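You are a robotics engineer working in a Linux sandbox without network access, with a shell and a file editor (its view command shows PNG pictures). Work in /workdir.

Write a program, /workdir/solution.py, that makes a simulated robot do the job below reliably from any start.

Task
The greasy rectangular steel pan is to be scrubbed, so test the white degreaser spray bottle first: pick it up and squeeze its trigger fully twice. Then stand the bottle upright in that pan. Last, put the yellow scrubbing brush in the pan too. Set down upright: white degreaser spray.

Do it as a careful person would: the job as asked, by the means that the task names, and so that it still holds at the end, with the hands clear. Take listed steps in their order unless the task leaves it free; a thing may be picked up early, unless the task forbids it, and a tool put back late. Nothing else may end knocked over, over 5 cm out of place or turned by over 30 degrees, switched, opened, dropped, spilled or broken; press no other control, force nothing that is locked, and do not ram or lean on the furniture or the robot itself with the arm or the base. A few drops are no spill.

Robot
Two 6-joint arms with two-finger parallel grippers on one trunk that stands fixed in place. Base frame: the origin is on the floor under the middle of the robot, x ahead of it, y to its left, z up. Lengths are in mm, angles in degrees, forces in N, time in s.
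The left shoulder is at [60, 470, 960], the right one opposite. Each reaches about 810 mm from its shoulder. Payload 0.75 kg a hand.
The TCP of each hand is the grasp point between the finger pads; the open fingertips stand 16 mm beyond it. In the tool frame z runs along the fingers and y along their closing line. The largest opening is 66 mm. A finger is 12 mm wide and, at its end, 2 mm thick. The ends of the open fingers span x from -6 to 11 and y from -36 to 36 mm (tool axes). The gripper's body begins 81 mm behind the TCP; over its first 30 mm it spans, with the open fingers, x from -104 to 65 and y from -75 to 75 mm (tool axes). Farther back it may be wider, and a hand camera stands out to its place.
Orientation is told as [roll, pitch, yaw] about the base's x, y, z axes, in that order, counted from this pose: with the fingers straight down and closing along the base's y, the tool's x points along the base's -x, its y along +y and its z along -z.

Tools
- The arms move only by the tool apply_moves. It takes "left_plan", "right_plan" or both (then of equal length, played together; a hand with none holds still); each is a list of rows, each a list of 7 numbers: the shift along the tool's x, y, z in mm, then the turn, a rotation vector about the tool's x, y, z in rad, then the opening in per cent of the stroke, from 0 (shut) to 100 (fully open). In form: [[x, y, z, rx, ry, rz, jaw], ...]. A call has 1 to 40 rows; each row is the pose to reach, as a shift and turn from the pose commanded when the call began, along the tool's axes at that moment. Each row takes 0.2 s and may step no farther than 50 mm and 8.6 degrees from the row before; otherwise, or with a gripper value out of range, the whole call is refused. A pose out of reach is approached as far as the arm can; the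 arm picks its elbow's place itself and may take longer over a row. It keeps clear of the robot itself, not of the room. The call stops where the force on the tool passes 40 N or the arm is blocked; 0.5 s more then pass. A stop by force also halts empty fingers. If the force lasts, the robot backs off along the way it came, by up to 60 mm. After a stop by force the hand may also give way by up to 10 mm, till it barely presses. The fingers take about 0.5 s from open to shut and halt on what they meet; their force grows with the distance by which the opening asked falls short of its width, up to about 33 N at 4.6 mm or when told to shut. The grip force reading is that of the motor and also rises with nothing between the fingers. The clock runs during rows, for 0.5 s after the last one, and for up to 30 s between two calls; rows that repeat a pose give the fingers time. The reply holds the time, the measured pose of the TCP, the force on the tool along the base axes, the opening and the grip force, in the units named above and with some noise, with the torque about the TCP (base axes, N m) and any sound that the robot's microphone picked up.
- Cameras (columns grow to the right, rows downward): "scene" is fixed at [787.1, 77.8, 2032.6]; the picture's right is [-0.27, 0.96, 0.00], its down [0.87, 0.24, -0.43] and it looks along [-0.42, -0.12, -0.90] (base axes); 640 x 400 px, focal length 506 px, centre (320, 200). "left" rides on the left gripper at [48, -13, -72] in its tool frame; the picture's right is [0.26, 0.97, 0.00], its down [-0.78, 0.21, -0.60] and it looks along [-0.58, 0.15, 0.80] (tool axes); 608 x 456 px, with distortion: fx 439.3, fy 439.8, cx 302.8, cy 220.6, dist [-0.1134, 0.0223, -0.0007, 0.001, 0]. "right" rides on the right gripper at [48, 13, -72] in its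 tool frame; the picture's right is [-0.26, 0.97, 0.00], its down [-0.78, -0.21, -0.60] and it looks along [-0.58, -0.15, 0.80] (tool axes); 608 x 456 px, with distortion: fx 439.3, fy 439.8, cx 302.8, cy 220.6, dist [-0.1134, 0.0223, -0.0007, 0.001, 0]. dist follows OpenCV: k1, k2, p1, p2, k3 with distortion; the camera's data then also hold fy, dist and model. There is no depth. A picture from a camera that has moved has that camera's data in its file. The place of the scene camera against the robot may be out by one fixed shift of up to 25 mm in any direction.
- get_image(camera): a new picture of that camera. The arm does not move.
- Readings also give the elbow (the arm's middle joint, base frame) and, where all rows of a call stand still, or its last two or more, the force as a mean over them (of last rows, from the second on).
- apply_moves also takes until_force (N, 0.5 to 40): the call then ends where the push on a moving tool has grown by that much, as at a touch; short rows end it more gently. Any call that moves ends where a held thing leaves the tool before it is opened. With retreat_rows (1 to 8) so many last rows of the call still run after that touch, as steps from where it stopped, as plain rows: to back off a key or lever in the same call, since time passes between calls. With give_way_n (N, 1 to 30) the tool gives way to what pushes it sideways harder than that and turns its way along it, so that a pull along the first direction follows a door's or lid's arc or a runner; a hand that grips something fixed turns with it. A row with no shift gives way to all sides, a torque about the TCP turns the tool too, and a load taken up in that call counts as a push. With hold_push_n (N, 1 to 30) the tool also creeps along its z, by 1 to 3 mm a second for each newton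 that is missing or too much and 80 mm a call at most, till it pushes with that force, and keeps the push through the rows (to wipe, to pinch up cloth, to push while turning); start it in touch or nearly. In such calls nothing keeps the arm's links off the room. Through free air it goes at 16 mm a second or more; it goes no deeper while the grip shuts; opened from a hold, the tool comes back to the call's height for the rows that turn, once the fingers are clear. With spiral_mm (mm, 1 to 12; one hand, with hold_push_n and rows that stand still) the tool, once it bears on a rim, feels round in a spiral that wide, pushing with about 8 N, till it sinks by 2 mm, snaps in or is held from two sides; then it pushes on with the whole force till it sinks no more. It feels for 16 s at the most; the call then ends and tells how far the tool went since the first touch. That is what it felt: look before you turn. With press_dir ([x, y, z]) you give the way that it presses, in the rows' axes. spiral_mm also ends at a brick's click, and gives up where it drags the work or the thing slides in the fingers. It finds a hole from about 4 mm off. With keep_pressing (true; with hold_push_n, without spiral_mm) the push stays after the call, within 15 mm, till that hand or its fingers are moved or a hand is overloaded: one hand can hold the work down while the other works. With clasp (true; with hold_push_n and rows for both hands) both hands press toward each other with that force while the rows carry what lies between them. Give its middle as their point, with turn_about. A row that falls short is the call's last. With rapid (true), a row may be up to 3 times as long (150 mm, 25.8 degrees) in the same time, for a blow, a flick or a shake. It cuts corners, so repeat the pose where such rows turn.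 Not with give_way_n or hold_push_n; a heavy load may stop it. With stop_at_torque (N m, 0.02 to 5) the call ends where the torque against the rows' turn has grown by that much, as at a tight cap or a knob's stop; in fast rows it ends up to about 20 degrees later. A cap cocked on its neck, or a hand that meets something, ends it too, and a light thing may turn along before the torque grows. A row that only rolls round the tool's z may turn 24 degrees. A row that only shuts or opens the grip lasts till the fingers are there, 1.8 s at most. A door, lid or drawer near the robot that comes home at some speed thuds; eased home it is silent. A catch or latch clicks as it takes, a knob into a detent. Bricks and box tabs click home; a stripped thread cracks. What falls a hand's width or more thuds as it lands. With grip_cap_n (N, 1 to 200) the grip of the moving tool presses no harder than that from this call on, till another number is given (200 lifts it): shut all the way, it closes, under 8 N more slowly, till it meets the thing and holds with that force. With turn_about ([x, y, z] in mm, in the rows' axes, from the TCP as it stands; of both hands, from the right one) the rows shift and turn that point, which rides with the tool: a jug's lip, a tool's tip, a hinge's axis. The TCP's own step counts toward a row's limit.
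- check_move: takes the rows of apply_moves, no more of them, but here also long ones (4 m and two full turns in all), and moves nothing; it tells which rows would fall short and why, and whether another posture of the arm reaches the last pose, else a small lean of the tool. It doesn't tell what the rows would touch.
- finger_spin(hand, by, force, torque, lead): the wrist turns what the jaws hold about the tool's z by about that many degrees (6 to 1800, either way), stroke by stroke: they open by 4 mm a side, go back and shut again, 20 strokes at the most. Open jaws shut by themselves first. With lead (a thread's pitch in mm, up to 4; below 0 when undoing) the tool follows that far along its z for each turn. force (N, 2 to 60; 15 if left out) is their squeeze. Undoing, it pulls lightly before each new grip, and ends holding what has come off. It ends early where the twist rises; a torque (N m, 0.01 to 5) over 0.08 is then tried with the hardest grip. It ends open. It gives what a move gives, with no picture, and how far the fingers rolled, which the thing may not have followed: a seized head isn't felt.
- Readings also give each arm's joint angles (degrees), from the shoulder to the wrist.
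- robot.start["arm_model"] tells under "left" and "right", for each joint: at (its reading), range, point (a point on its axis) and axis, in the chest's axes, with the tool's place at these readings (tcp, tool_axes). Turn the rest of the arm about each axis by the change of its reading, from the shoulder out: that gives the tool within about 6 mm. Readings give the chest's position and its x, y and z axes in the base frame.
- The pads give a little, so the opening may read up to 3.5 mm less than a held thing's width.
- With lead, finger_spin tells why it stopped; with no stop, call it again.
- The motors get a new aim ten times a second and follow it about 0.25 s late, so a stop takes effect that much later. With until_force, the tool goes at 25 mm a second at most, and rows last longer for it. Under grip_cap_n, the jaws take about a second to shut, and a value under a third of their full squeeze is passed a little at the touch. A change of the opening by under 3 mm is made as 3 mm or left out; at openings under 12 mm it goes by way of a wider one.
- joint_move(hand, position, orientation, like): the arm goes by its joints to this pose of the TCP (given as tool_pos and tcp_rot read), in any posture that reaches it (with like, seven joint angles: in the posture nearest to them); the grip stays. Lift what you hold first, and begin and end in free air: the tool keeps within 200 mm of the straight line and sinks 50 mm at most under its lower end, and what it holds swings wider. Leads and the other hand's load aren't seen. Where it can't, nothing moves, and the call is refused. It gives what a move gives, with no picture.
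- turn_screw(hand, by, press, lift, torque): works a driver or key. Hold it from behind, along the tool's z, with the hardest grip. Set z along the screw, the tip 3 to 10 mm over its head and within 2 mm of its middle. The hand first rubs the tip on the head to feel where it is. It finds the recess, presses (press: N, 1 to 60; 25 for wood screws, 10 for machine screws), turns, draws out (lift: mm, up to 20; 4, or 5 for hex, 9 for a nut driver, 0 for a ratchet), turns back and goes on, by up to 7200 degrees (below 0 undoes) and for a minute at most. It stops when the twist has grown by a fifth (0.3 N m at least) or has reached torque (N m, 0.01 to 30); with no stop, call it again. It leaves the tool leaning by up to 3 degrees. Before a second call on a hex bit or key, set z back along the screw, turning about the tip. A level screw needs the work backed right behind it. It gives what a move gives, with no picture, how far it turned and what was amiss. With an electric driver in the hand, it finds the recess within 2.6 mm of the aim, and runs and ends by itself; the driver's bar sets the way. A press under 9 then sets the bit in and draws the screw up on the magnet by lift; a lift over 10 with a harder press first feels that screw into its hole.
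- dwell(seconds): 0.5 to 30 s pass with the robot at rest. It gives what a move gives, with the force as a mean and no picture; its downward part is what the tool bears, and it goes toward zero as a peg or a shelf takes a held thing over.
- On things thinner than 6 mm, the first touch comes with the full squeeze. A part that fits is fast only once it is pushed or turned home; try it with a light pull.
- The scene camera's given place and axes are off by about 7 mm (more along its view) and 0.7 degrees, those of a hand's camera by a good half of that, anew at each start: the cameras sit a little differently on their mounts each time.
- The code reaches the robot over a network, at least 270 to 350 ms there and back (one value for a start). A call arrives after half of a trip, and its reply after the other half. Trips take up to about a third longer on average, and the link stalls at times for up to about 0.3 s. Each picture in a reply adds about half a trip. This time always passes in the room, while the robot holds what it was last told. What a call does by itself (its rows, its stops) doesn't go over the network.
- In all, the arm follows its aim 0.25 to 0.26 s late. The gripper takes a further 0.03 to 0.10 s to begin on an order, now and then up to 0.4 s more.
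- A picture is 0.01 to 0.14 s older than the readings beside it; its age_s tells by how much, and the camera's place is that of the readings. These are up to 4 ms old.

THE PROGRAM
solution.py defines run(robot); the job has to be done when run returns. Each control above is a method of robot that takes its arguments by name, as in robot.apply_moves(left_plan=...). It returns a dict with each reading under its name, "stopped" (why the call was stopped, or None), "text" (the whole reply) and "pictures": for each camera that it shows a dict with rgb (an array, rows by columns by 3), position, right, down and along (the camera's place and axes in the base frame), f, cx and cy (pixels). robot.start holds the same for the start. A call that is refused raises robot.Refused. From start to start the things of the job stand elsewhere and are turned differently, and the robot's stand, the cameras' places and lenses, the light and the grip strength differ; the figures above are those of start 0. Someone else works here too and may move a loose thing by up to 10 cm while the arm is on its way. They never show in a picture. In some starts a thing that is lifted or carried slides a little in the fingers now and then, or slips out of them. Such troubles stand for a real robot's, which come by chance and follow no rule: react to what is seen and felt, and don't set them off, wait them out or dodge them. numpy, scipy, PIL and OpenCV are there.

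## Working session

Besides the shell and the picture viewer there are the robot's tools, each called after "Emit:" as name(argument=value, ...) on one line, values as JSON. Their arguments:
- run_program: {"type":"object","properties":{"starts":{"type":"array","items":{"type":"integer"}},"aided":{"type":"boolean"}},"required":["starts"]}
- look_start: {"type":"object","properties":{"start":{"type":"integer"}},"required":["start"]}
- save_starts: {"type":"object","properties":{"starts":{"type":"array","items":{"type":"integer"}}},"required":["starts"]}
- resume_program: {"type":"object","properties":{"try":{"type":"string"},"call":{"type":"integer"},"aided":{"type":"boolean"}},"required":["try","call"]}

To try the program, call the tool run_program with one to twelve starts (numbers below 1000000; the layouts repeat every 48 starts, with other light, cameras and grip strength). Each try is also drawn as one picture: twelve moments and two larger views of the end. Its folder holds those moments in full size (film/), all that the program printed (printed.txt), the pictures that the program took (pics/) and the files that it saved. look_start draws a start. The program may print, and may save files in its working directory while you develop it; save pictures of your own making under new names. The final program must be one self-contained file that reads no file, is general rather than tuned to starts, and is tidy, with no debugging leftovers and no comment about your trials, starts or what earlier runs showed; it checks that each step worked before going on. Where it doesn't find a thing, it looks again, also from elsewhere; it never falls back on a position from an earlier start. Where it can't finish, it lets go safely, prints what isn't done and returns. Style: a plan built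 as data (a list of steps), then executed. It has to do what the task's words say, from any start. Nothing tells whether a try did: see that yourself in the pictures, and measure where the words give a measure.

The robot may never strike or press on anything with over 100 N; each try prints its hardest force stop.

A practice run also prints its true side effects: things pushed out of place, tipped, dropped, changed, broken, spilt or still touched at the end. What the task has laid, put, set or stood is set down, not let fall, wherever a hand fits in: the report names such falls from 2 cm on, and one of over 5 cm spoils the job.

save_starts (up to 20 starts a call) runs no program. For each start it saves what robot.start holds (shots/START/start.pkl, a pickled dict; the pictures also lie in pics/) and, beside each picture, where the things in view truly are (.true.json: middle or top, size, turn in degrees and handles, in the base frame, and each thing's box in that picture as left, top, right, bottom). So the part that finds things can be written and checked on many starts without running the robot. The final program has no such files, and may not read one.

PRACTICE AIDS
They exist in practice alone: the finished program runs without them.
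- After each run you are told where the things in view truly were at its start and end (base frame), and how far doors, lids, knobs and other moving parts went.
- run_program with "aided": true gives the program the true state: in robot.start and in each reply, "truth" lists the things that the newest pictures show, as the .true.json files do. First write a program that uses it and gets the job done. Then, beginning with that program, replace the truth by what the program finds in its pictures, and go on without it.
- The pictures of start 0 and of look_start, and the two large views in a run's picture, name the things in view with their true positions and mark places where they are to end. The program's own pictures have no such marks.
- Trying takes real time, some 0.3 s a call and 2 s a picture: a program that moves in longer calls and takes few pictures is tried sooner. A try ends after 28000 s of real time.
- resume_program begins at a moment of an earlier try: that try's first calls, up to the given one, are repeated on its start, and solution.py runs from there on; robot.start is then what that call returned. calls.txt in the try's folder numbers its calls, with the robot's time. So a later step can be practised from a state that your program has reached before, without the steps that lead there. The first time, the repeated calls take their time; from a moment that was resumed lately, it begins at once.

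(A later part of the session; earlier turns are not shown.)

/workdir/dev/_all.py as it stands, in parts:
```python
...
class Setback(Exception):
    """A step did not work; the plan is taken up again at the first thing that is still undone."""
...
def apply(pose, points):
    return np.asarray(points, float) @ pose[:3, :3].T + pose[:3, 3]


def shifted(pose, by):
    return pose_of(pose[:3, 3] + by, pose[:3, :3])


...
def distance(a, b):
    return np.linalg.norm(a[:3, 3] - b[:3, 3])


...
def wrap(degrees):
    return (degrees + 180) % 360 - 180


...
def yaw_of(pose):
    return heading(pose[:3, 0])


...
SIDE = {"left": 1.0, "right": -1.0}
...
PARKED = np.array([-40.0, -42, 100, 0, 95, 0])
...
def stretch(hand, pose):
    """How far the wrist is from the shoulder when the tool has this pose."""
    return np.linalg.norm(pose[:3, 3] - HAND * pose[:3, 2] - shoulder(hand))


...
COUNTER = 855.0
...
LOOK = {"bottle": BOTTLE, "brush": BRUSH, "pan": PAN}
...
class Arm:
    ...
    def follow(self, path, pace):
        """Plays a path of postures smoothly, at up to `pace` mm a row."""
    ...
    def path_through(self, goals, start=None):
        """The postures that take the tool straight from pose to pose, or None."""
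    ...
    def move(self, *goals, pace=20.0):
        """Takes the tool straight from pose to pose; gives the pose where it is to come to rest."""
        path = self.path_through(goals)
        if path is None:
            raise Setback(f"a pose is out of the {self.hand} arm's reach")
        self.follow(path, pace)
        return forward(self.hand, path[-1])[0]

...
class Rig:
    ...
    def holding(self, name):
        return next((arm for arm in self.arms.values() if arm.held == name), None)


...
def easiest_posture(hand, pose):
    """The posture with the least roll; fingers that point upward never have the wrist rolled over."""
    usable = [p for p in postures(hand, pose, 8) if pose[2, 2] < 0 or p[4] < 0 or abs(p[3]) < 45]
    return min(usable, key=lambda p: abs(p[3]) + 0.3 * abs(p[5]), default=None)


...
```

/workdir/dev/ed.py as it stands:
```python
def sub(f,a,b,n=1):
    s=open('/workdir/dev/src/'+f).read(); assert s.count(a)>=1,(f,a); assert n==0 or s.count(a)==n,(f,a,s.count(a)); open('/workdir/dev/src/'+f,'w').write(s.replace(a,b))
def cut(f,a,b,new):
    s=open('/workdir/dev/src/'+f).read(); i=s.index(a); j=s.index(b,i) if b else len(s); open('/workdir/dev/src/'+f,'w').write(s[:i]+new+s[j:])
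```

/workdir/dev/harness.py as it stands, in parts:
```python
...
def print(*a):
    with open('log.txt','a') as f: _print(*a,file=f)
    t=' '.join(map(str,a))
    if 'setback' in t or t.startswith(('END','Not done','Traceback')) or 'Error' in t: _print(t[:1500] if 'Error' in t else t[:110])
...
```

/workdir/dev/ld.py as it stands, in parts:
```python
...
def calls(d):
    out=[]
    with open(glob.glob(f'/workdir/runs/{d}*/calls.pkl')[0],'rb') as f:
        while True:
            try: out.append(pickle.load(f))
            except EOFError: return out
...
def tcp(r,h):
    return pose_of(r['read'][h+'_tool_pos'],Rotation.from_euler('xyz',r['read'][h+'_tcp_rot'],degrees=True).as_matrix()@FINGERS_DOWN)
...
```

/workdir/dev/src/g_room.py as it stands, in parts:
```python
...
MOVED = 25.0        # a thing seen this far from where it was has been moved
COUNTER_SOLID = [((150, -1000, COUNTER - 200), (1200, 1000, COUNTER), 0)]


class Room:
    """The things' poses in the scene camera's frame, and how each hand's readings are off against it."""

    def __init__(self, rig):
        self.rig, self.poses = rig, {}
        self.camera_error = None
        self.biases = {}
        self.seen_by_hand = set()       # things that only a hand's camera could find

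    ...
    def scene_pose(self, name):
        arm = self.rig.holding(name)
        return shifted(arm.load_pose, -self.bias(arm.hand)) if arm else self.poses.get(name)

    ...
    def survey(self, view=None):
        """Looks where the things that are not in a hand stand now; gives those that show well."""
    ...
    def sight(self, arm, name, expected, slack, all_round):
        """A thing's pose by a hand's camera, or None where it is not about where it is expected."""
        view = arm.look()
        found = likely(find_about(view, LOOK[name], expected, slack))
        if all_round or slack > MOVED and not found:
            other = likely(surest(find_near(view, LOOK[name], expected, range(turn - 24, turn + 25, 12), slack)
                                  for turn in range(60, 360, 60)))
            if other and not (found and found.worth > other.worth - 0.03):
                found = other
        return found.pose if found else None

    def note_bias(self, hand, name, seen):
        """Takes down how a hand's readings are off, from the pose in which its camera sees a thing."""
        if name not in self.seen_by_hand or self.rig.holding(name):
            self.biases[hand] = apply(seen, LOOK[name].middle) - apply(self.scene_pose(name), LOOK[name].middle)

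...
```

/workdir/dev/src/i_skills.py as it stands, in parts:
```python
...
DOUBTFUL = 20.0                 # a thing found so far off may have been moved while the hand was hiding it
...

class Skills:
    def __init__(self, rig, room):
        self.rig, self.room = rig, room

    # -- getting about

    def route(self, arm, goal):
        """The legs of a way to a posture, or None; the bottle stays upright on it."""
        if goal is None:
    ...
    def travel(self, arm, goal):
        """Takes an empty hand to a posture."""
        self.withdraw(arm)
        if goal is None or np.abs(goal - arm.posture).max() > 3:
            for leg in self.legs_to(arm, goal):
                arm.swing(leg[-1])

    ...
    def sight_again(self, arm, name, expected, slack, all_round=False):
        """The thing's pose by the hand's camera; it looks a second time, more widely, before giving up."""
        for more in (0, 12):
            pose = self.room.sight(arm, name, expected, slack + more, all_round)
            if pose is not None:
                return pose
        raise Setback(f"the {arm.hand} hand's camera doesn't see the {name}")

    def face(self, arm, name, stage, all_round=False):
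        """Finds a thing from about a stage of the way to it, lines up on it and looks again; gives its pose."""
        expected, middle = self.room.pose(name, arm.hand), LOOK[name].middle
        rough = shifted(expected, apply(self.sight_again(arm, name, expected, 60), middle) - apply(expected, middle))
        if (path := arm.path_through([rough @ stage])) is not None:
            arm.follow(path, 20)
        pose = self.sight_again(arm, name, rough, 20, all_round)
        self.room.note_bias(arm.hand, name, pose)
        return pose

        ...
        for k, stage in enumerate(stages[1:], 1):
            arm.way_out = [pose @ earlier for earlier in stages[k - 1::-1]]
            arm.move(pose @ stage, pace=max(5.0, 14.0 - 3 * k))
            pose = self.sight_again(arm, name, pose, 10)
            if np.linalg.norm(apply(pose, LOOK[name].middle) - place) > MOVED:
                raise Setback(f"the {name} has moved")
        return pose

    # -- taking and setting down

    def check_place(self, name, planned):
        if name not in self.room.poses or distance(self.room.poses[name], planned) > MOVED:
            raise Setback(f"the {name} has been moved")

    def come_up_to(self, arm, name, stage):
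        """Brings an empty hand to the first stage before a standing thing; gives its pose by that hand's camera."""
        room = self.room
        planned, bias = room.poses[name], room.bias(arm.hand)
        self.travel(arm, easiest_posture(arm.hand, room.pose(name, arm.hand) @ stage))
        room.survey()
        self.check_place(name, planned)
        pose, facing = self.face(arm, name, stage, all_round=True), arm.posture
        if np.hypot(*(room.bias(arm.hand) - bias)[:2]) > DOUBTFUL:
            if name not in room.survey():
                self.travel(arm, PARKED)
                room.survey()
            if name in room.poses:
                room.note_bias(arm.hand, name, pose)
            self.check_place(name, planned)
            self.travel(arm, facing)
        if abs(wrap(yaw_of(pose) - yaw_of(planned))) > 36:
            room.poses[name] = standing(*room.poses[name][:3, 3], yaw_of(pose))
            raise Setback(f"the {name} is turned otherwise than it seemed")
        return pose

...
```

```bash
cd /workdir/dev; python - <<'E'
from ed import *
cut('i_skills.py','    def face(self','    # -- taking and setting down','''    def sight_unmoved(self, arm, name, expected, slack, all_round=False, first=None):
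        """As sight_again, for a thing that must still be where it was first seen."""
        pose, middle = self.sight_again(arm, name, expected, slack, all_round), LOOK[name].middle
        if np.linalg.norm(apply(pose, middle) - apply(expected if first is None else first, middle)) > MOVED:
            raise Setback(f"the {name} has moved")
        return pose

    def face(self, arm, name, stage, all_round=False):
        """Finds a thing from about a stage of the way to it, lines up on it and looks again; gives its pose."""
        expected = self.room.pose(name, arm.hand)
        rough = shifted(expected, offset(name, self.sight_again(arm, name, expected, 60), expected))
        if (path := arm.path_through([rough @ stage])) is not None:
            arm.follow(path, 20)
        pose = self.sight_again(arm, name, rough, 20, all_round)
        check_unmoved(name, pose, rough)
        return pose

    def close_in(self, arm, name, first, stages):
        """From the first stage on to the last, each time by a new look at the thing; gives its pose."""
        pose = first
        if distance(arm.pose, pose @ stages[0]) > 8:
            arm.move(pose @ stages[0], pace=8)
            pose = self.sight_again(arm, name, pose, 10)
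        for k, stage in enumerate(stages[1:], 1):
            check_unmoved(name, pose, first)
            arm.way_out = [pose @ earlier for earlier in stages[k - 1::-1]]
            arm.move(pose @ stage, pace=max(5.0, 14.0 - 3 * k))
            pose = self.sight_again(arm, name, pose, 10)
        check_unmoved(name, pose, first)
        return pose

''')
cut('i_skills.py','    def sight_unmoved(','    def face(self','')
sub('i_skills.py','''class Skills:''','''def check_unmoved(name, pose, before):
    if pose is None or np.linalg.norm(offset(name, pose, before)) > MOVED:
        raise Setback(f"the {name} has been moved")


class Skills:''')
cut('i_skills.py','    def check_place(','        if abs(wrap(yaw_of(pose) - yaw_of(planned)))','''    def come_up_to(self, arm, name, stage):
        """Brings an empty hand to the first stage before a standing thing; gives its pose by that hand's camera."""
        room, planned = self.room, self.room.poses[name]
        self.travel(arm, easiest_posture(arm.hand, room.pose(name, arm.hand) @ stage))
        room.survey()
        check_unmoved(name, room.poses.get(name), planned)
        pose, facing = self.face(arm, name, stage, all_round=True), arm.posture
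        if np.linalg.norm(offset(name, pose, room.pose(name, arm.hand))) > DOUBTFUL:
            if name not in room.survey():
                self.travel(arm, PARKED)
                room.survey()
            check_unmoved(name, room.poses.get(name), planned)
        room.note_bias(arm.hand, name, pose)
        self.travel(arm, facing)
''')
sub('g_room.py','''class Room:''','''def offset(name, pose, other):
    """How far a thing's middle in one pose lies from that in another."""
    return apply(pose, LOOK[name].middle) - apply(other, LOOK[name].middle)


class Room:''')
sub('g_room.py','''apply(seen, LOOK[name].middle) - apply(self.scene_pose(name), LOOK[name].middle)''','offset(name, seen, self.scene_pose(name))')
sub('g_room.py','''        return found.pose if found else None
''','''        if found and (self.rig.holding(name) or abs(found.pose[2, 3] - COUNTER) < LEVEL_ERROR):
            return found.pose
        return None
''')
sub('g_room.py','COUNTER_SOLID =','LEVEL_ERROR = 34.0  # a hand\'s readings put the counter no farther than this from its height\nCOUNTER_SOLID =')
E
grep -n "offset" src/*.py | grep -v "offsets\|offset(" | cut -c1-140; grep -n "def reach_for_trigger" -A8 src/i_skills.py; cat > t_force.py <<'E'
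from ld import *
import sys
np.set_printoptions(suppress=True,precision=0,linewidth=200)
rows=[]
for f in sorted(glob.glob('/workdir/runs/04[0-48]*/log.txt')+glob.glob('/workdir/runs/05[1-9]*/log.txt')):
    d=f.split('/')[-2]
    for n,name,k,rep,st in calls(d):
        for h in SIDE:
            if (h+'_plan' in k or k.get('hand')==h) and h+'_tool_pos' in rep:
                P=tcp({'read':rep},h)
                rows.append((d[:3]+'_'+d[9:],h,st[h][0],stretch(h,P),np.linalg.norm(rep[h+'_wrist_force']),'force on' in (rep.get('stopped') or ''),n,rep[h+'_joint angles']))
for held in (None,'brush','bottle'):
    for lo,hi in ((0,520),(520,545),(545,560),(560,570),(570,580),(580,588),(588,620)):
        v=[r for r in rows if r[2]==held and lo<=r[3]<hi]
        if v: print(held,lo,hi,len(v),np.percentile([r[4] for r in v],[50,90,99,100]),'stops',sum(r[5] for r in v),'runs',len({r[0] for r in v}))
for r in rows:
    if r[5]: print(r[0],r[1],r[2],round(r[3]),round(r[4]),r[6],np.array(r[7]))
E
python t_force.py
```

```text
src/h_plans.py:70:    `yaw` turns the fingers from square toward the bottle's back, `across` is the offset of their middle
src/h_plans.py:287:                offset = np.maximum(spare - margin, 0) * (x, y)
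src/h_plans.py:288:                pose = self.pan @ standing(*offset, PAN_FLOOR, yaw)
src/h_plans.py:291:                    cost = self.putting("brush", pose, grip, "bottle") + tightness(min(spare - abs(offset)), 22, 0)
303:    def reach_for_trigger(self, arm, side):
304-        """Brings an empty hand up to the trigger of the bottle in the other hand; gives the bottle's pose."""
305-        stages = trigger_approach(side)[:-1]
306-        self.travel(arm, easiest_posture(arm.hand, self.room.pose("bottle", arm.hand) @ stages[0]))
307-        pose = self.close_in(arm, "bottle", self.face(arm, "bottle", stages[0]), stages)
308-        self.room.note_bias(arm.hand, "bottle", pose)
309-        return pose
310-
311-    def pull_trigger(self, arm, side, pose, lower):
None 0 520 5013 [12. 18. 22. 37.] stops 1 runs 75
None 520 545 592 [17. 24. 28. 34.] stops 1 runs 73
None 545 560 296 [20. 27. 30. 31.] stops 0 runs 62
None 560 570 189 [21. 28. 31. 31.] stops 0 runs 56
None 570 580 149 [23. 30. 34. 35.] stops 0 runs 49
None 580 588 41 [24. 32. 33. 33.] stops 0 runs 21
None 588 620 30 [30. 33. 36. 36.] stops 0 runs 6
brush 0 520 701 [ 7. 19. 25. 30.] stops 0 runs 69
brush 520 545 125 [11. 25. 28. 30.] stops 0 runs 34
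brush 545 560 236 [10. 25. 31. 31.] stops 0 runs 41
brush 560 570 310 [16. 30. 33. 34.] stops 0 runs 60
brush 570 580 195 [23. 32. 34. 37.] stops 0 runs 50
brush 580 588 27 [25. 32. 35. 35.] stops 2 runs 9
brush 588 620 103 [26. 34. 37. 38.] stops 4 runs 7
bottle 0 520 1015 [ 7. 21. 26. 29.] stops 0 runs 74
bottle 520 545 471 [ 4. 24. 29. 30.] stops 0 runs 61
bottle 545 560 146 [ 6. 28. 31. 32.] stops 0 runs 45
bottle 560 570 79 [19. 28. 35. 35.] stops 0 runs 33
bottle 570 580 69 [17. 33. 39. 39.] stops 1 runs 25
bottle 580 588 14 [16. 31. 38. 39.] stops 1 runs 6
bottle 588 620 13 [19. 33. 36. 36.] stops 2 runs 7
040_2052 right bottle 594 9 109 [ 35.  46.   0.  34. -86. -74. 101.]
040_2052 right bottle 592 36 135 [ 35.  47.   0.  36. -86. -74. 100.]
041_2028 right bottle 580 5 77 [50. 40.  0. 44.  4. -3. -0.]
043_6045 left bottle 579 10 178 [-29.  46.   0.  45. -82. -81.  93.]
051_8027 right None 378 2 119 [  8.   2.   0. 114.  37.  58. -94.]
051_8028 left None 524 15 88 [ 78.  18.   0.  72. -49.  29.  52.]
051_8028 left brush 586 23 245 [ 74.  51.   0.  41. -24.  68.  51.]
051_8028 left brush 585 5 247 [ 74.  49.   0.  41. -24.  68.  51.]
051_8028 left brush 589 12 258 [ 74.  52.   0.  39. -24.  69.  51.]
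051_8028 left brush 589 30 260 [ 74.  51.   0.  39. -23.  69.  51.]
051_8028 left brush 588 12 262 [ 74.  50.   0.  39. -23.  70.  51.]
051_8028 left brush 589 14 272 [ 74.  53.   0.  38. -24.  70.  51.]
```

```bash
cd /workdir/dev; wc -l src/*.py; cat mk.sh; cat ed.py
```

```text
   118 src/a_geom.py
    99 src/b_kin.py
   104 src/c_shapes.py
   387 src/d_vision.py
   204 src/e_space.py
   203 src/f_robot.py
   166 src/g_room.py
   455 src/h_plans.py
   331 src/i_skills.py
   214 src/j_job.py
  2281 total
#!/bin/bash
cd /workdir/dev; if [ "$1" = final ]; then cat src/*.py > ../solution.py; else cat src/*.py harness.py > ../solution.py; fi; python -c "import ast;ast.parse(open('/workdir/solution.py').read())"
def sub(f,a,b,n=1):
    s=open('/workdir/dev/src/'+f).read(); assert s.count(a)>=1,(f,a); assert n==0 or s.count(a)==n,(f,a,s.count(a)); open('/workdir/dev/src/'+f,'w').write(s.replace(a,b))
def cut(f,a,b,new):
    s=open('/workdir/dev/src/'+f).read(); i=s.index(a); j=s.index(b,i) if b else len(s); open('/workdir/dev/src/'+f,'w').write(s[:i]+new+s[j:])
```

```bash
cd /workdir/dev; cat src/g_room.py
```

```text
# ---------------------------------------------------------------- what is where

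FINDERS = {"pan": find_pan, "bottle": find_bottle, "brush": find_brush}
GOOD_SCORE = 0.5
MOVED = 25.0        # a thing seen this far from where it was has been moved
LEVEL_ERROR = 34.0  # a hand's readings put the counter no farther than this from its height
COUNTER_SOLID = [((150, -1000, COUNTER - 200), (1200, 1000, COUNTER), 0)]


def offset(name, pose, other):
    """How far a thing's middle in one pose lies from that in another."""
    return apply(pose, LOOK[name].middle) - apply(other, LOOK[name].middle)


class Room:
    """The things' poses in the scene camera's frame, and how each hand's readings are off against it."""

    def __init__(self, rig):
        self.rig, self.poses = rig, {}
        self.camera_error = None
        self.biases = {}
        self.seen_by_hand = set()       # things that only a hand's camera could find

    def bias(self, hand):
        return self.biases.get(hand, self.biases.get(OTHER[hand], np.zeros(3)))

    def scene_pose(self, name):
        arm = self.rig.holding(name)
        return shifted(arm.load_pose, -self.bias(arm.hand)) if arm else self.poses.get(name)

    def pose(self, name, hand):
        """A thing's pose by one hand's readings."""
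        return shifted(self.scene_pose(name), self.bias(hand))

    def over_pan(self, point, half):
        """Whether a point is within a rectangle round the pan's middle."""
        return "pan" in self.poses and (np.abs(apply(inverse(self.poses["pan"]), point)[:2]) < half).all()

    def in_pan(self, name):
        return name in self.poses and self.over_pan(self.poses[name][:3, 3], PAN_BOTTOM - 15)

    def solids(self, hand, without=()):
        """The counter, the things and the other arm by one hand's readings, as a list of (solid, pose)."""
        arm, other = self.rig.arms[hand], self.rig.arms[OTHER[hand]]
        solids = [(SOLID[name], self.scene_pose(name)) for name in SOLID
                  if name not in without and name != arm.held and self.scene_pose(name) is not None]
        if "counter" not in without:
            solids.append((COUNTER_SOLID, np.eye(4)))
        if "arm" not in without:
            solids += [(solid, shifted(pose, -self.bias(other.hand)))
                       for solid, pose in arm_solids(other.hand, other.posture, other.opening)]
        return [(solid, shifted(pose, self.bias(hand))) for solid, pose in solids]

    def unseen(self, hand):
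        """Where other things may stand: tall ones beyond the pan and along the wall, low ones at the back and side."""
        pan = self.poses.get("pan", standing(400, 100, COUNTER, 0))
        (x, y), back = pan[:2, 3], max(apply(pan, rounded_rectangle(PAN_OUTSIDE, 30, 0))[:, 0].max(), 550)
        boxes = [((800, -1000, COUNTER), (1200, 1000, 1700), 0),
                 ((back + 130, y - 140, COUNTER), (1200, y + 100, COUNTER + 130), 100),
                 ((max(x + 170, 560), -1000, COUNTER), (1200, 1000, COUNTER + 50), 0),
                 ((420, -1000, COUNTER), (1200, y - 630, COUNTER + 50), 0)]
        return [(boxes, pose_of(self.bias(hand)))]

    def overview(self, picture=None):
        """The scene camera's view, without what the arms hide."""
        picture = picture or self.rig.picture("scene")
        view = View(picture, shifted(View.camera_of(picture), -(self.camera_error or 0.0) * UP))
        for arm in self.rig.arms.values():
            for solid, pose in arm_solids(arm.hand, arm.posture, arm.opening):
                view.hide([corners_of(*box) for box in solid], shifted(pose, -self.bias(arm.hand)),
                          3 if arm.hand in self.biases else 8)
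        return view

    def survey(self, view=None):
        """Looks where the things that are not in a hand stand now; gives those that show well."""
        view, shown = view or self.overview(), []
        for name in ("bottle", "brush"):
            if self.rig.holding(name):
                view.hide(LOOK[name].parts, self.scene_pose(name), 4)
        for name in FINDERS:
            if not self.rig.holding(name):
                shown += [name] * self.locate(view, name)
                if name == "bottle" and name in self.poses:
                    view.hide(BOTTLE.parts, self.poses[name], 2)
        return shown

    def locate(self, view, name):
        """Looks for a thing at its last place and then all over; one that has left that place is forgotten."""
        still = None
        if name in self.poses:
            still = view.fit(LOOK[name], self.poses[name], np.array([6, 6, 3, 0.3, 0.3, 3]), (4, 3, 3))
            if still.score > 0.72 and still.seen > 0.5:
                if still.seen > 0.8:
                    self.note(view, name, still.pose)
                return True
        found = FINDERS[name](view)
        if found and found.score > GOOD_SCORE and found.seen > 0.4 and (not still or found.worth > still.worth + 0.08):
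            if name == "pan" and self.camera_error is None and found.score > 0.8 and found.seen > 0.8:
                self.camera_error = found.pose[2, 3] - COUNTER
                view.camera = shifted(view.camera, -self.camera_error * UP)
                found.pose = shifted(found.pose, -self.camera_error * UP)
            self.note(view, name, found.pose)
            return True
        if still and still.seen > 0.4 and still.score < 0.7 * GOOD_SCORE and name not in self.seen_by_hand:
            del self.poses[name]
        return False

    def note(self, view, name, pose):
        """Takes down a fitted pose, slid along the line of sight until it stands on the counter or in the pan."""
        middle, yaw = apply(pose, LOOK[name].middle), yaw_of(pose)
        level = COUNTER + (PAN_FLOOR if name != "pan" and self.over_pan(middle, PAN_BOTTOM) else 0)
        middle = view.at_height(view.project(middle), level + LOOK[name].middle[2])
        if name in self.poses:      # from afar, a thing's two ends are easily mistaken for each other
            before = self.poses[name]
            if name == "pan":
                yaw += 180 * round((yaw_of(before) - yaw) / 180)
            elif np.hypot(*(middle - before[:3, 3])[:2]) < 40 and abs(wrap(yaw - yaw_of(before))) > 35:
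                yaw = yaw_of(before)
        self.poses[name] = standing(middle[0], middle[1], level, yaw)

    def missing(self):
        return [name for name in SOLID if self.scene_pose(name) is None]

    def look_out(self, arm):
        """Searches with a hand's camera for what the scene camera doesn't show."""
        view = arm.look()
        for name in self.missing():
            found = find_from_afar(view, LOOK[name])
            if found and found.score > 0.68:
                x, y, _ = apply(found.pose, LOOK[name].middle) - self.bias(arm.hand)
                self.poses[name] = standing(x, y, COUNTER, yaw_of(found.pose))
                self.seen_by_hand.add(name)

    def sight(self, arm, name, expected, slack, all_round):
        """A thing's pose by a hand's camera, or None where it is not about where it is expected."""
        view = arm.look()
        found = likely(find_about(view, LOOK[name], expected, slack))
        if all_round or slack > MOVED and not found:
            other = likely(surest(find_near(view, LOOK[name], expected, range(turn - 24, turn + 25, 12), slack)
                                  for turn in range(60, 360, 60)))
            if other and not (found and found.worth > other.worth - 0.03):
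                found = other
        if found and (self.rig.holding(name) or abs(found.pose[2, 3] - COUNTER) < LEVEL_ERROR):
            return found.pose
        return None

    def note_bias(self, hand, name, seen):
        """Takes down how a hand's readings are off, from the pose in which its camera sees a thing."""
        if name not in self.seen_by_hand or self.rig.holding(name):
            self.biases[hand] = offset(name, seen, self.scene_pose(name))

    def check_over_pan(self, arm):
        """Corrects a hand's bias by how what it holds stands to the pan in the scene camera's picture."""
        name, view = arm.held, self.overview()
        expected = self.scene_pose(name)
        poses = [expected @ standing(0, 0, 0, yaw) for yaw in (-14, 0, 14)]
        held = best_of(view.fit(LOOK[name], pose, np.array([15, 15, 3, 3, 3, 5]), (5, 3, 3))
                       for reach in (14, 28) for pose in likeliest(view, LOOK[name], poses, reach, 1, 3))
        self.survey(view)
        if "pan" not in self.poses:
            raise Setback("the pan is no longer seen")
        if held and held.beats(0.62):
            self.biases[arm.hand] = self.bias(arm.hand) + (expected - held.pose)[:3, 3] * (1, 1, 0)
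        return held
```

```bash
cd /workdir/dev; cat src/h_plans.py
```

```text
# ---------------------------------------------------------------- choosing grips and places
# Every choice is the cheapest of a set of candidates; the cost grows as an arm nears its limits
# or a gap gets narrow, and is infinite where it can't be done.

WAIST, HOLD_DIP = 209.0, -8.0
BRUSH_DIPS = (88, 74, 60, 48)
HELD_DIPS = (116, 102, *BRUSH_DIPS, 34, 20)     # a brush may pivot in the fingers
LIFT, OVER_RIM = 60.0, PAN_HEIGHT + 36
BOTTLE_GIRTH = ((150, 195, 215, 235, 320, 350), (42, 22, 22, 55, 55, 0))     # heights, and its reach there
FREE_COUNTER = (-520.0, 330.0)      # from right to left; farther left are the sink and its things
SECOND_PICK = 3.0       # the cost of setting a thing down on the way to take it anew


def over(value, limit, scale):
    return (max(0.0, value - limit) / scale) ** 2


def tightness(gap, roomy, least):
    return np.inf if gap < least else over(-gap, -roomy, 0.4 * (roomy - least))


def easiest_posture(hand, pose):
    """The posture with the least roll; fingers that point upward never have the wrist rolled over."""
    usable = [p for p in postures(hand, pose, 8) if pose[2, 2] < 0 or p[4] < 0 or abs(p[3]) < 45]
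    return min(usable, key=lambda p: abs(p[3]) + 0.3 * abs(p[5]), default=None)


def strain(hand, pose):
    span = stretch(hand, pose)
    posture = easiest_posture(hand, pose) if span < 600 else None
    if posture is None:
        return np.inf
    roll, bend, hand_roll = np.abs(posture[3:])
    return (over(span, 530, 45) + over(span, 565, 12) + over(-span, -300, 50) + over(posture[0], 75, 12)
            + over(roll, 45, 60) + over(hand_roll, 100, 50)
            + over(bend, 85 if posture[4] > 0 else 55, 35) + over(-bend, -18, 7.5))


def laden_strain(hand, pose):
    """With the bottle, the friction in a nearly straight arm reads as a force near the robot's limit."""
    return over(stretch(hand, pose), 548, 12)


def waist_grip(bearing):
    """The tool's pose in the bottle's frame when it holds the waist of the neck."""
    return tool_pose((0, 0, WAIST), bearing, HOLD_DIP) @ pose_of((0, 0, 4))


def grip_bearing(grip):
    return int(wrap(10 * round(heading(grip[:3, 2]) / 10)))


def waist_approach(grip):
    ahead = unit(grip[:3, 2] * (1, 1, 0))
    return [shifted(grip, -gap * ahead) for gap in (135, 80, 45, 0)]


def handle_grip(end, dip):
    """The tool's pose in the brush's frame when it holds the middle of the handle."""
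    return tool_pose((-5, 0, 70), end, dip)


def handle_approach(grip):
    return [grip @ pose_of((35, 0, -105)), grip @ pose_of((8, 0, -55)), grip]


def trigger_pose(side, yaw, across, depth, lower=0.0):
    """The tool's pose in the bottle's frame with one finger before the trigger and one behind the collar.

    `yaw` turns the fingers from square toward the bottle's back, `across` is the offset of their middle
    toward the trigger, and `depth` is how far their tips are past the bottle's axis."""
    return tool_pose((0, 0, 247), -side * (90 + yaw), 18) @ pose_of((lower - 2.7, side * across, depth - 16.6))


def trigger_approach(side):
    """Trigger and collar together fill the open fingers, so the fingers go in aslant."""
    return [trigger_pose(side, 42, 11.5, depth, lower)
            for depth, lower in ((-125, 22), (-80, 6), (-48, 0), (-20, 0), (7, 0))]


def trigger_seat(side, turned_back=0):
    return trigger_pose(side, 10 + turned_back, 14, 11)


APPROACH = {"bottle": waist_approach, "brush": handle_approach}


def in_reach(hand, name, tool, step=3, most_stretch=594):
    """A pose of the tool; with the brush, it leans outward by up to three steps where it needs more reach."""
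    outward = unit((tool[:3, 3] - shoulder(hand)) * (1, 1, 0))
    for lean in range(0, 4 * step, step) if name == "brush" else (0,):
        pose = turned(tool, turn_matrix(np.radians(lean) * np.cross(outward, UP)), tool[:3, 3])
        pose = shifted(pose, 1.3 * lean * UP)
        if stretch(hand, pose) < most_stretch:
            break
    return pose


def over_rim(hand, name, goal):
    """The tool's pose above a goal with the thing over the pan's rim."""
    return in_reach(hand, name, shifted(goal, OVER_RIM * UP), 8, 578)


def short_of(hand, tool):
    """A pose a little nearer the shoulder, from which all corrections lead outward."""
    return shifted(tool, -12 * unit((tool[:3, 3] - shoulder(hand)) * (1, 1, 0)))


def anywhere(pose):
    return True


class Planner:
    """Choices for one hand, given where things stand now."""

    def __init__(self, room, hand):
        self.room, self.hand = room, hand
        self.floor = COUNTER + room.bias(hand)[2]
        self.unseen = Obstacles(room.unseen(hand))

    @cached_property
    def pan(self):
        return self.room.pose("pan", self.hand)

    @cache
    def around(self, name, *without):
        """What is in the way of handling a thing; by the brush's turn the bottle has left the counter."""
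        gone = () if self.room.in_pan("bottle") else ("bottle",)
        return Obstacles(self.room.solids(self.hand, ("arm", name, *gone, *without)))

    def bearings(self, place, widest):
        radial = 10 * round(heading(place - shoulder(self.hand)) / 10)
        return range(radial - widest, radial + widest + 1, 10)

    def effort(self, tool):
        """The cost of a pose of the tool, raised for each time that it has ended badly."""
        shunned = self.room.rig.arms[self.hand].shunned
        times = sum(distance(tool, pose) < 40 and angle_between(tool, pose) < 15 for pose in shunned)
        return strain(self.hand, tool) + 3 * times

    def handling(self, tools, least, name, *without):
        """The cost of taking the hand through some poses at a thing, no nearer than `least` to anything else."""
        cost = max(self.effort(tool) for tool in tools)
        if cost == np.inf:
            return cost
        around, cloud = self.around(name, *without), NARROW_CLOUD if name == "brush" else HAND_CLOUD
        gap = min(around.arm_gap(self.hand, easiest_posture(self.hand, tool), cloud) for tool in tools)
        doubt = min(self.unseen.gap(cloud, tool) for tool in tools)
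        return cost + over(-gap, -28, 9) + min(over(-doubt, -15, 15), 8) if gap > least else np.inf

    def taking(self, name, pose, grip):
        stages = APPROACH[name](grip)
        cost = self.handling([pose @ stages[0], pose @ stages[-1]], -4 if name == "brush" else 6, name)
        above = over_rim(self.hand, name, pose @ grip)
        return max(cost, strain(self.hand, above)) + (name == "bottle") * laden_strain(self.hand, above)

    def putting(self, name, pose, grip, *without):
        above = over_rim(self.hand, name, pose @ grip)
        cost = self.handling([pose @ grip, above], 6, name, *without)
        if cost == np.inf or name == "bottle" and easiest_posture(self.hand, pose @ waist_approach(grip)[1]) is None:
            return np.inf
        cost += (name == "bottle") * laden_strain(self.hand, above)
        return cost + min(over(-self.unseen.gap(CLOUD[name], shifted(pose, LIFT * UP)), -10, 15), 8)

    # -- where to hold the bottle for the other hand

    @cached_property
    def stations(self):
        """(cost, place) of the places for the bottle's foot, low over the counter or else over the rim."""
        found = []
        for x, y in itertools.product((330, 380, 430), range(-200, 251, 50)):
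            below = self.around("bottle", "counter").gap(CLOUD["bottle"][:56], standing(x, y, self.floor, 0))
            outside = (np.abs(apply(inverse(self.pan), (x, y, 0))[:2]) > PAN_MOUTH).any()
            if below > 25 and outside:
                found.append((0.0, (x, y, self.floor + LIFT)))
            found.append((1.0 if below > 10 else 2.0, (x, y, self.floor + OVER_RIM)))
        return found

    @cache
    def holding_at(self, place, bearing):
        """(cost, the shoulder's angle, the largest one to come from) for holding the bottle at a station."""
        tool = standing(*place, 0) @ waist_grip(bearing)
        cost = self.effort(tool) + laden_strain(self.hand, tool)
        if cost == np.inf:
            return cost, 0, 0
        posture = easiest_posture(self.hand, tool)
        return cost, int(np.ceil(posture[1])), farthest_lean(self.hand, posture)

    @cache
    def squeezing_at(self, place, yaw):
        """(cost, side) for the other hand to work the trigger of a bottle that is held like this."""
        bottle, hand = standing(*place, yaw), OTHER[self.hand]
        side = 1 if apply(inverse(bottle), shoulder(hand))[1] > 0 else -1
        stages = trigger_approach(side)
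        return max(strain(hand, bottle @ tool) for tool in (stages[0], stages[-1], trigger_seat(side))), side

    @staticmethod
    @cache
    def crowding(held_at, side):
        """The cost of the two hands' nearness to each other, and of a holding finger under the trigger's tip."""
        holder = Obstacles([(GRIPPER_SOLID + finger_solid(32), waist_grip(held_at))])
        gap = min(holder.gap(HAND_CLOUD, tool) for tool in (trigger_approach(side)[-1], trigger_seat(side)))
        return np.inf if gap < 2.5 else over(-gap, -9, 4) + 2 * (95 < abs(held_at) < 165)

    # -- where to put things

    def counter_places(self, depths=(320, 350, 390, 440, 490)):
        places = [np.array([x, y, self.floor]) for x in depths for y in range(-310, 121, 30)]
        return [place for place in places if not self.room.over_pan(place - self.room.bias(self.hand), PAN_OUTSIDE)]

    def spot_below(self, load):
        """The pose of a held thing if it were set straight down, on the counter or in the pan."""
        inside = self.room.over_pan(load[:3, 3] - self.room.bias(self.hand), PAN_BOTTOM)
        return standing(*load[:2, 3], self.floor + PAN_FLOOR * inside, yaw_of(load))

    def within_swing(self, arm):
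        """The spots that a held thing gets over if only the waist and the wrist turn, which they always can."""
        load, wrist = arm.load_pose, forward(self.hand, arm.posture)[2]
        return [self.spot_below(turned(turned(load, spin("z", turn), wrist), spin("z", swing), shoulder(self.hand)))
                for swing in range(-45, 46, 3) for turn in range(-90, 91, 18)]

    def counter_options(self, arm):
        """(cost, pose) for setting a held thing down on the counter, cheapest first; a swing's spots come last."""
        name, grip = arm.held, arm.grip

        def ranked(poses):
            options = [(cost + self.putting(name, pose, grip), pose) for pose in poses
                       if pose[2, 3] == self.floor and (cost := self.room_for(name, pose)) < np.inf]
            return sorted((option for option in options if option[0] < np.inf), key=lambda option: option[0])

        poses = [standing(*place, bearing - heading(grip[:3, 2]))
                 for place in self.counter_places(range(320, 611, 40))[::2]
                 for bearing in self.bearings(place, 80)[::2]]
        if name == "bottle":
            poses = [pose for pose in poses if self.comes_from(arm.lean, shifted(pose @ grip, LIFT * UP))]
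        yield from ranked(poses + [self.spot_below(arm.load_pose)])
        yield from ranked(self.within_swing(arm))

    def pan_options(self, arm):
        """(cost, pose) for standing the held bottle in the empty pan, cheapest first."""
        held_at = heading(arm.grip[:3, 2])
        options = [(cost, standing(*place, bearing - held_at))
                   for cost, place, bearing, farthest in self.bottle_places if arm.lean <= farthest]
        for pose in self.within_swing(arm):
            margin = (PAN_BOTTOM - BOTTLE_RADIUS - np.abs((inverse(self.pan) @ pose)[:2, 3])).min()
            if margin > 8:
                options.append((2 + tightness(margin, 24, 0) + self.putting("bottle", pose, arm.grip), pose))
        return sorted((option for option in options if option[0] < np.inf), key=lambda option: option[0])

    def comes_from(self, lean, tool):
        """Whether the arm with the bottle gets to a pose from where its shoulder has this angle."""
        posture = easiest_posture(self.hand, tool)
        return posture is not None and (lean <= posture[1] or lean <= farthest_lean(self.hand, posture))

    @cached_property
    def bottle_places(self):
        """(cost, place, bearing, the largest shoulder angle to come from) in the empty pan, cheapest first."""
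        found = []
        for margin, x, y in itertools.product((24, 12), (-1, -0.5, 0, 0.5, 1), (-1, 0, 1)):
            place = apply(self.pan, (*(PAN_BOTTOM - BOTTLE_RADIUS - margin) * (x, y), PAN_FLOOR))
            for bearing in self.bearings(place, 80)[::2] if abs(x) == 1 or y else ():
                pose, grip = standing(*place, 0), waist_grip(bearing)
                cost = self.putting("bottle", pose, grip) + tightness(margin, 24, 0)
                if cost < np.inf:
                    above = over_rim(self.hand, "bottle", pose @ grip)
                    posture = easiest_posture(self.hand, short_of(self.hand, above))
                    if posture is not None:
                        found.append((cost, tuple(place), bearing, farthest_lean(self.hand, posture)))
        return sorted(found)

    def room_for(self, name, pose):
        """The cost of a place on the counter by its nearness to the other things and to the front edge."""
        if not FREE_COUNTER[0] < pose[1, 3] < FREE_COUNTER[1]:
            return np.inf
        foot = CLOUD[name][CLOUD[name][:, 2] <= PAN_HEIGHT]
        gap = min(self.around(name, "counter").gap(foot, shifted(pose, up * UP)) for up in (0, LIFT))
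        return tightness(gap, 35, 12) + over(-apply(pose, foot)[:, 0].min(), -280, 20)

    @cache
    def brush_places(self, dip):
        """(cost, the brush's pose, the points swept on the way down) in the empty pan, cheapest first."""
        found, grip = [], handle_grip(0, dip)
        cloud = np.concatenate([apply(inverse(grip), CLOUD["brush"]), NARROW_CLOUD])
        for yaw in range(0, 360, 15):
            spare = PAN_BOTTOM - np.abs(CLOUD["brush"] @ spin("z", yaw).T).max(0)[:2]
            for margin, x, y in itertools.product((22, 10), (-1, 0, 1), (-1, 0, 1)):
                offset = np.maximum(spare - margin, 0) * (x, y)
                pose = self.pan @ standing(*offset, PAN_FLOOR, yaw)
                ahead = abs(wrap(yaw_of(pose) - heading(pose[:3, 3] - shoulder(self.hand))))
                if (x or y) and ahead < (125 if dip > 80 else 80) and stretch(self.hand, pose @ grip) < 590:
                    cost = self.putting("brush", pose, grip, "bottle") + tightness(min(spare - abs(offset)), 22, 0)
                    if cost < np.inf:
                        above = over_rim(self.hand, "brush", pose @ grip)
                        way = (blend(pose @ grip, above, share) for share in (0, 0.5, 1))
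                        found.append((cost, pose, np.concatenate([apply(tool, cloud) for tool in way])))
        return sorted(found, key=lambda place: place[0])

    def brush_place(self, foot, dip):
        """(cost, the brush's pose) of the best place beside a bottle with this foot, for a grip at end 0."""
        best = (np.inf, None)
        for cost, pose, swept in self.brush_places(dip):
            if cost >= best[0]:
                break
            gap = (np.hypot(*(swept - foot)[:, :2].T) - np.interp(swept[:, 2] - foot[2], *BOTTLE_GIRTH)).min()
            best = min(best, (cost + tightness(gap, 32, 8), pose), key=lambda b: b[0])
        return best

    @cache
    def brush_grip(self, dip):
        """(cost, grip) for taking the brush from where it lies."""
        return self.brush_grip_at(self.room.pose("brush", self.hand), dip)

    def brush_grip_at(self, pose, dip):
        return min(((self.taking("brush", pose, handle_grip(end, dip)), handle_grip(end, dip)) for end in (0, 180)),
                   key=lambda option: option[0])


class Choices:
    """Choices that weigh both hands and the steps still to come."""

    def __init__(self, room):
        self.room = room
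        self.planners = {hand: Planner(room, hand) for hand in SIDE}

    def for_other(self, hand, pose):
        """A pose by one hand's readings, told by the other's."""
        return shifted(pose, self.room.bias(OTHER[hand]) - self.room.bias(hand))

    @cache
    def brush_stop(self, hand, dip, next_dip):
        """(cost, pose) for laying the brush on the counter, held at end 0, for the other hand to take."""
        giver, taker, best = self.planners[hand], self.planners[OTHER[hand]], (np.inf, None)
        for place in giver.counter_places():
            between = heading(place - shoulder(hand)) + SIDE[hand] * np.array([0, 20, 40, 60, 80, -20])
            for yaw in 15 * np.round(between / 15):
                pose = standing(*place, yaw)
                handed = self.for_other(hand, pose)
                if (stretch(hand, pose @ handle_grip(0, dip)) < 590
                        and min(stretch(taker.hand, handed @ handle_grip(end, next_dip)) for end in (0, 180)) < 590):
                    cost = giver.room_for("brush", pose)
                    if cost < best[0]:
                        cost += giver.putting("brush", pose, handle_grip(0, dip))
                    if cost < best[0]:
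                        best = min(best, (cost + taker.brush_grip_at(handed, next_dip)[0], pose), key=lambda b: b[0])
        return best

    @cache
    def brush_fetch(self, hand, dip):
        """(cost, the hand that takes it first, that grip) for getting the brush into a hand at this dip."""
        if "brush" not in self.room.poses:
            return 0.0, hand, None
        cost, grip = self.planners[hand].brush_grip(dip)
        best = (cost, hand, grip)
        for first_dip in BRUSH_DIPS[:3]:
            cost, grip = self.planners[OTHER[hand]].brush_grip(first_dip)
            if cost + SECOND_PICK < best[0]:
                cost += SECOND_PICK + self.brush_stop(OTHER[hand], first_dip, dip)[0]
                best = min(best, (cost, OTHER[hand], grip), key=lambda b: b[0])
        return best

    def brush_use(self, hand, dip, foot):
        """(cost, pose, whether in the pan) of where to lay a brush that is held at end 0: in the pan, or on the way."""
        cost, pose = self.planners[hand].brush_place(foot + self.room.bias(hand), dip)
        best = (cost, pose, True)
        for next_dip in BRUSH_DIPS:
            cost = SECOND_PICK + self.planners[OTHER[hand]].brush_place(foot + self.room.bias(OTHER[hand]), next_dip)[0]
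            if cost < best[0]:
                stop_cost, pose = self.brush_stop(hand, dip, next_dip)
                best = min(best, (cost + stop_cost, pose, False), key=lambda b: b[0])
        return best

    @cache
    def brush_way(self, x, y):
        """(cost, the hand that puts it, its dip) for getting the brush into the pan beside the bottle's foot."""
        foot = np.array([x, y, COUNTER + PAN_FLOOR])
        options = sorted((planner.brush_place(foot + self.room.bias(hand), dip)[0], hand, dip)
                         for hand, planner in self.planners.items() for dip in BRUSH_DIPS)
        best = (np.inf, None, None)
        for cost, hand, dip in options:
            if cost < best[0]:
                best = min(best, (cost + self.brush_fetch(hand, dip)[0], hand, dip), key=lambda b: b[0])
        return best

    # `lean` is the shoulder's angle of the arm that has the bottle, rounded up, and `passable` tells
    # whether it finds a way to a pose of the bottle; for later steps that is taken for granted.

    def with_brush_room(self, hand, options, passable=anywhere):
        """The cheapest (cost, pose) of some for the bottle in the pan, with the brush's way in counted too."""
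        best = (np.inf, None)
        for cost, pose in options:
            if cost < best[0]:
                cost += min(self.brush_way(*np.round(pose[:3, 3] - self.room.bias(hand))[:2])[0], 30)
                if cost < best[0] and passable(pose):
                    best = (cost, pose)
        return best

    @cache
    def bottle_place(self, hand, lean=-90):
        """The cost of standing the bottle in the pan and laying the brush beside it."""
        options = [(cost, pose_of(place)) for cost, place, _, most in self.planners[hand].bottle_places if lean <= most]
        return self.with_brush_room(hand, options)[0]

    @cached_property
    def least_place(self):
        return min(self.bottle_place(hand) for hand in SIDE)

    @cache
    def station(self, hand, lean, held_at, passable=anywhere):
        """(cost with the steps after it, the bottle's pose, the side to come from) for squeezing."""
        planner, best = self.planners[hand], (np.inf, None, None)
        for least, place in planner.stations:
            for bearing in planner.bearings(place, 80):
                cost, next_lean, farthest = planner.holding_at(place, bearing)
                if least + cost + self.least_place < best[0] and lean <= farthest:
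                    yaw = wrap(bearing - held_at)
                    squeezing, side = planner.squeezing_at(place, yaw)
                    cost += least + squeezing + planner.crowding(held_at, side)
                    if cost + self.least_place < best[0]:
                        cost += min(self.bottle_place(hand, next_lean), self.cost_anew(next_lean))
                        if cost < best[0] and passable(pose := standing(*place, yaw)):
                            best = (cost, pose, side)
        return best

    def cost_anew(self, lean):
        """About what is still to be done with the bottle costs if it is first set down and taken anew."""
        return 2.5 * SECOND_PICK + self.least_place + over(lean, 25, 12)

    def bottle_grip(self, poses, squeeze, reluctance=0.0):
        """(cost, hand, grip) for taking the bottle, given its pose by each hand's readings."""
        options = []
        for hand, pose in poses.items():
            for bearing in self.planners[hand].bearings(pose[:3, 3], 60):
                grip = waist_grip(grip_bearing(waist_grip(bearing - yaw_of(pose))))
                options.append((self.planners[hand].taking("bottle", pose, grip), hand, grip))
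        best = (np.inf, None, None)
        for cost, hand, grip in sorted(options, key=lambda option: option[0]):
            if cost + self.least_place < best[0]:
                lean = int(np.ceil(easiest_posture(hand, poses[hand] @ grip)[1] + 2))
                use = self.station(hand, lean, grip_bearing(grip))[0] if squeeze else self.bottle_place(hand, lean)
                cost += min(use, self.cost_anew(lean) + reluctance)
                best = min(best, (cost, hand, grip), key=lambda b: b[0])
        return best

    def bottle_stop(self, arm, squeeze, passable):
        """(cost, pose) for standing the held bottle on the counter so that it is best taken anew."""
        best = (np.inf, None)
        for rank, (cost, pose) in enumerate(self.planners[arm.hand].counter_options(arm)):
            if best[0] < np.inf and (rank > 60 or cost + SECOND_PICK + self.least_place + 1 > best[0]):
                break
            poses = {arm.hand: pose, OTHER[arm.hand]: self.for_other(arm.hand, pose)}
            cost += SECOND_PICK + self.bottle_grip(poses, squeeze, 10)[0]
            if cost < best[0] and passable(pose):
                best = (cost, pose)
        return best
```

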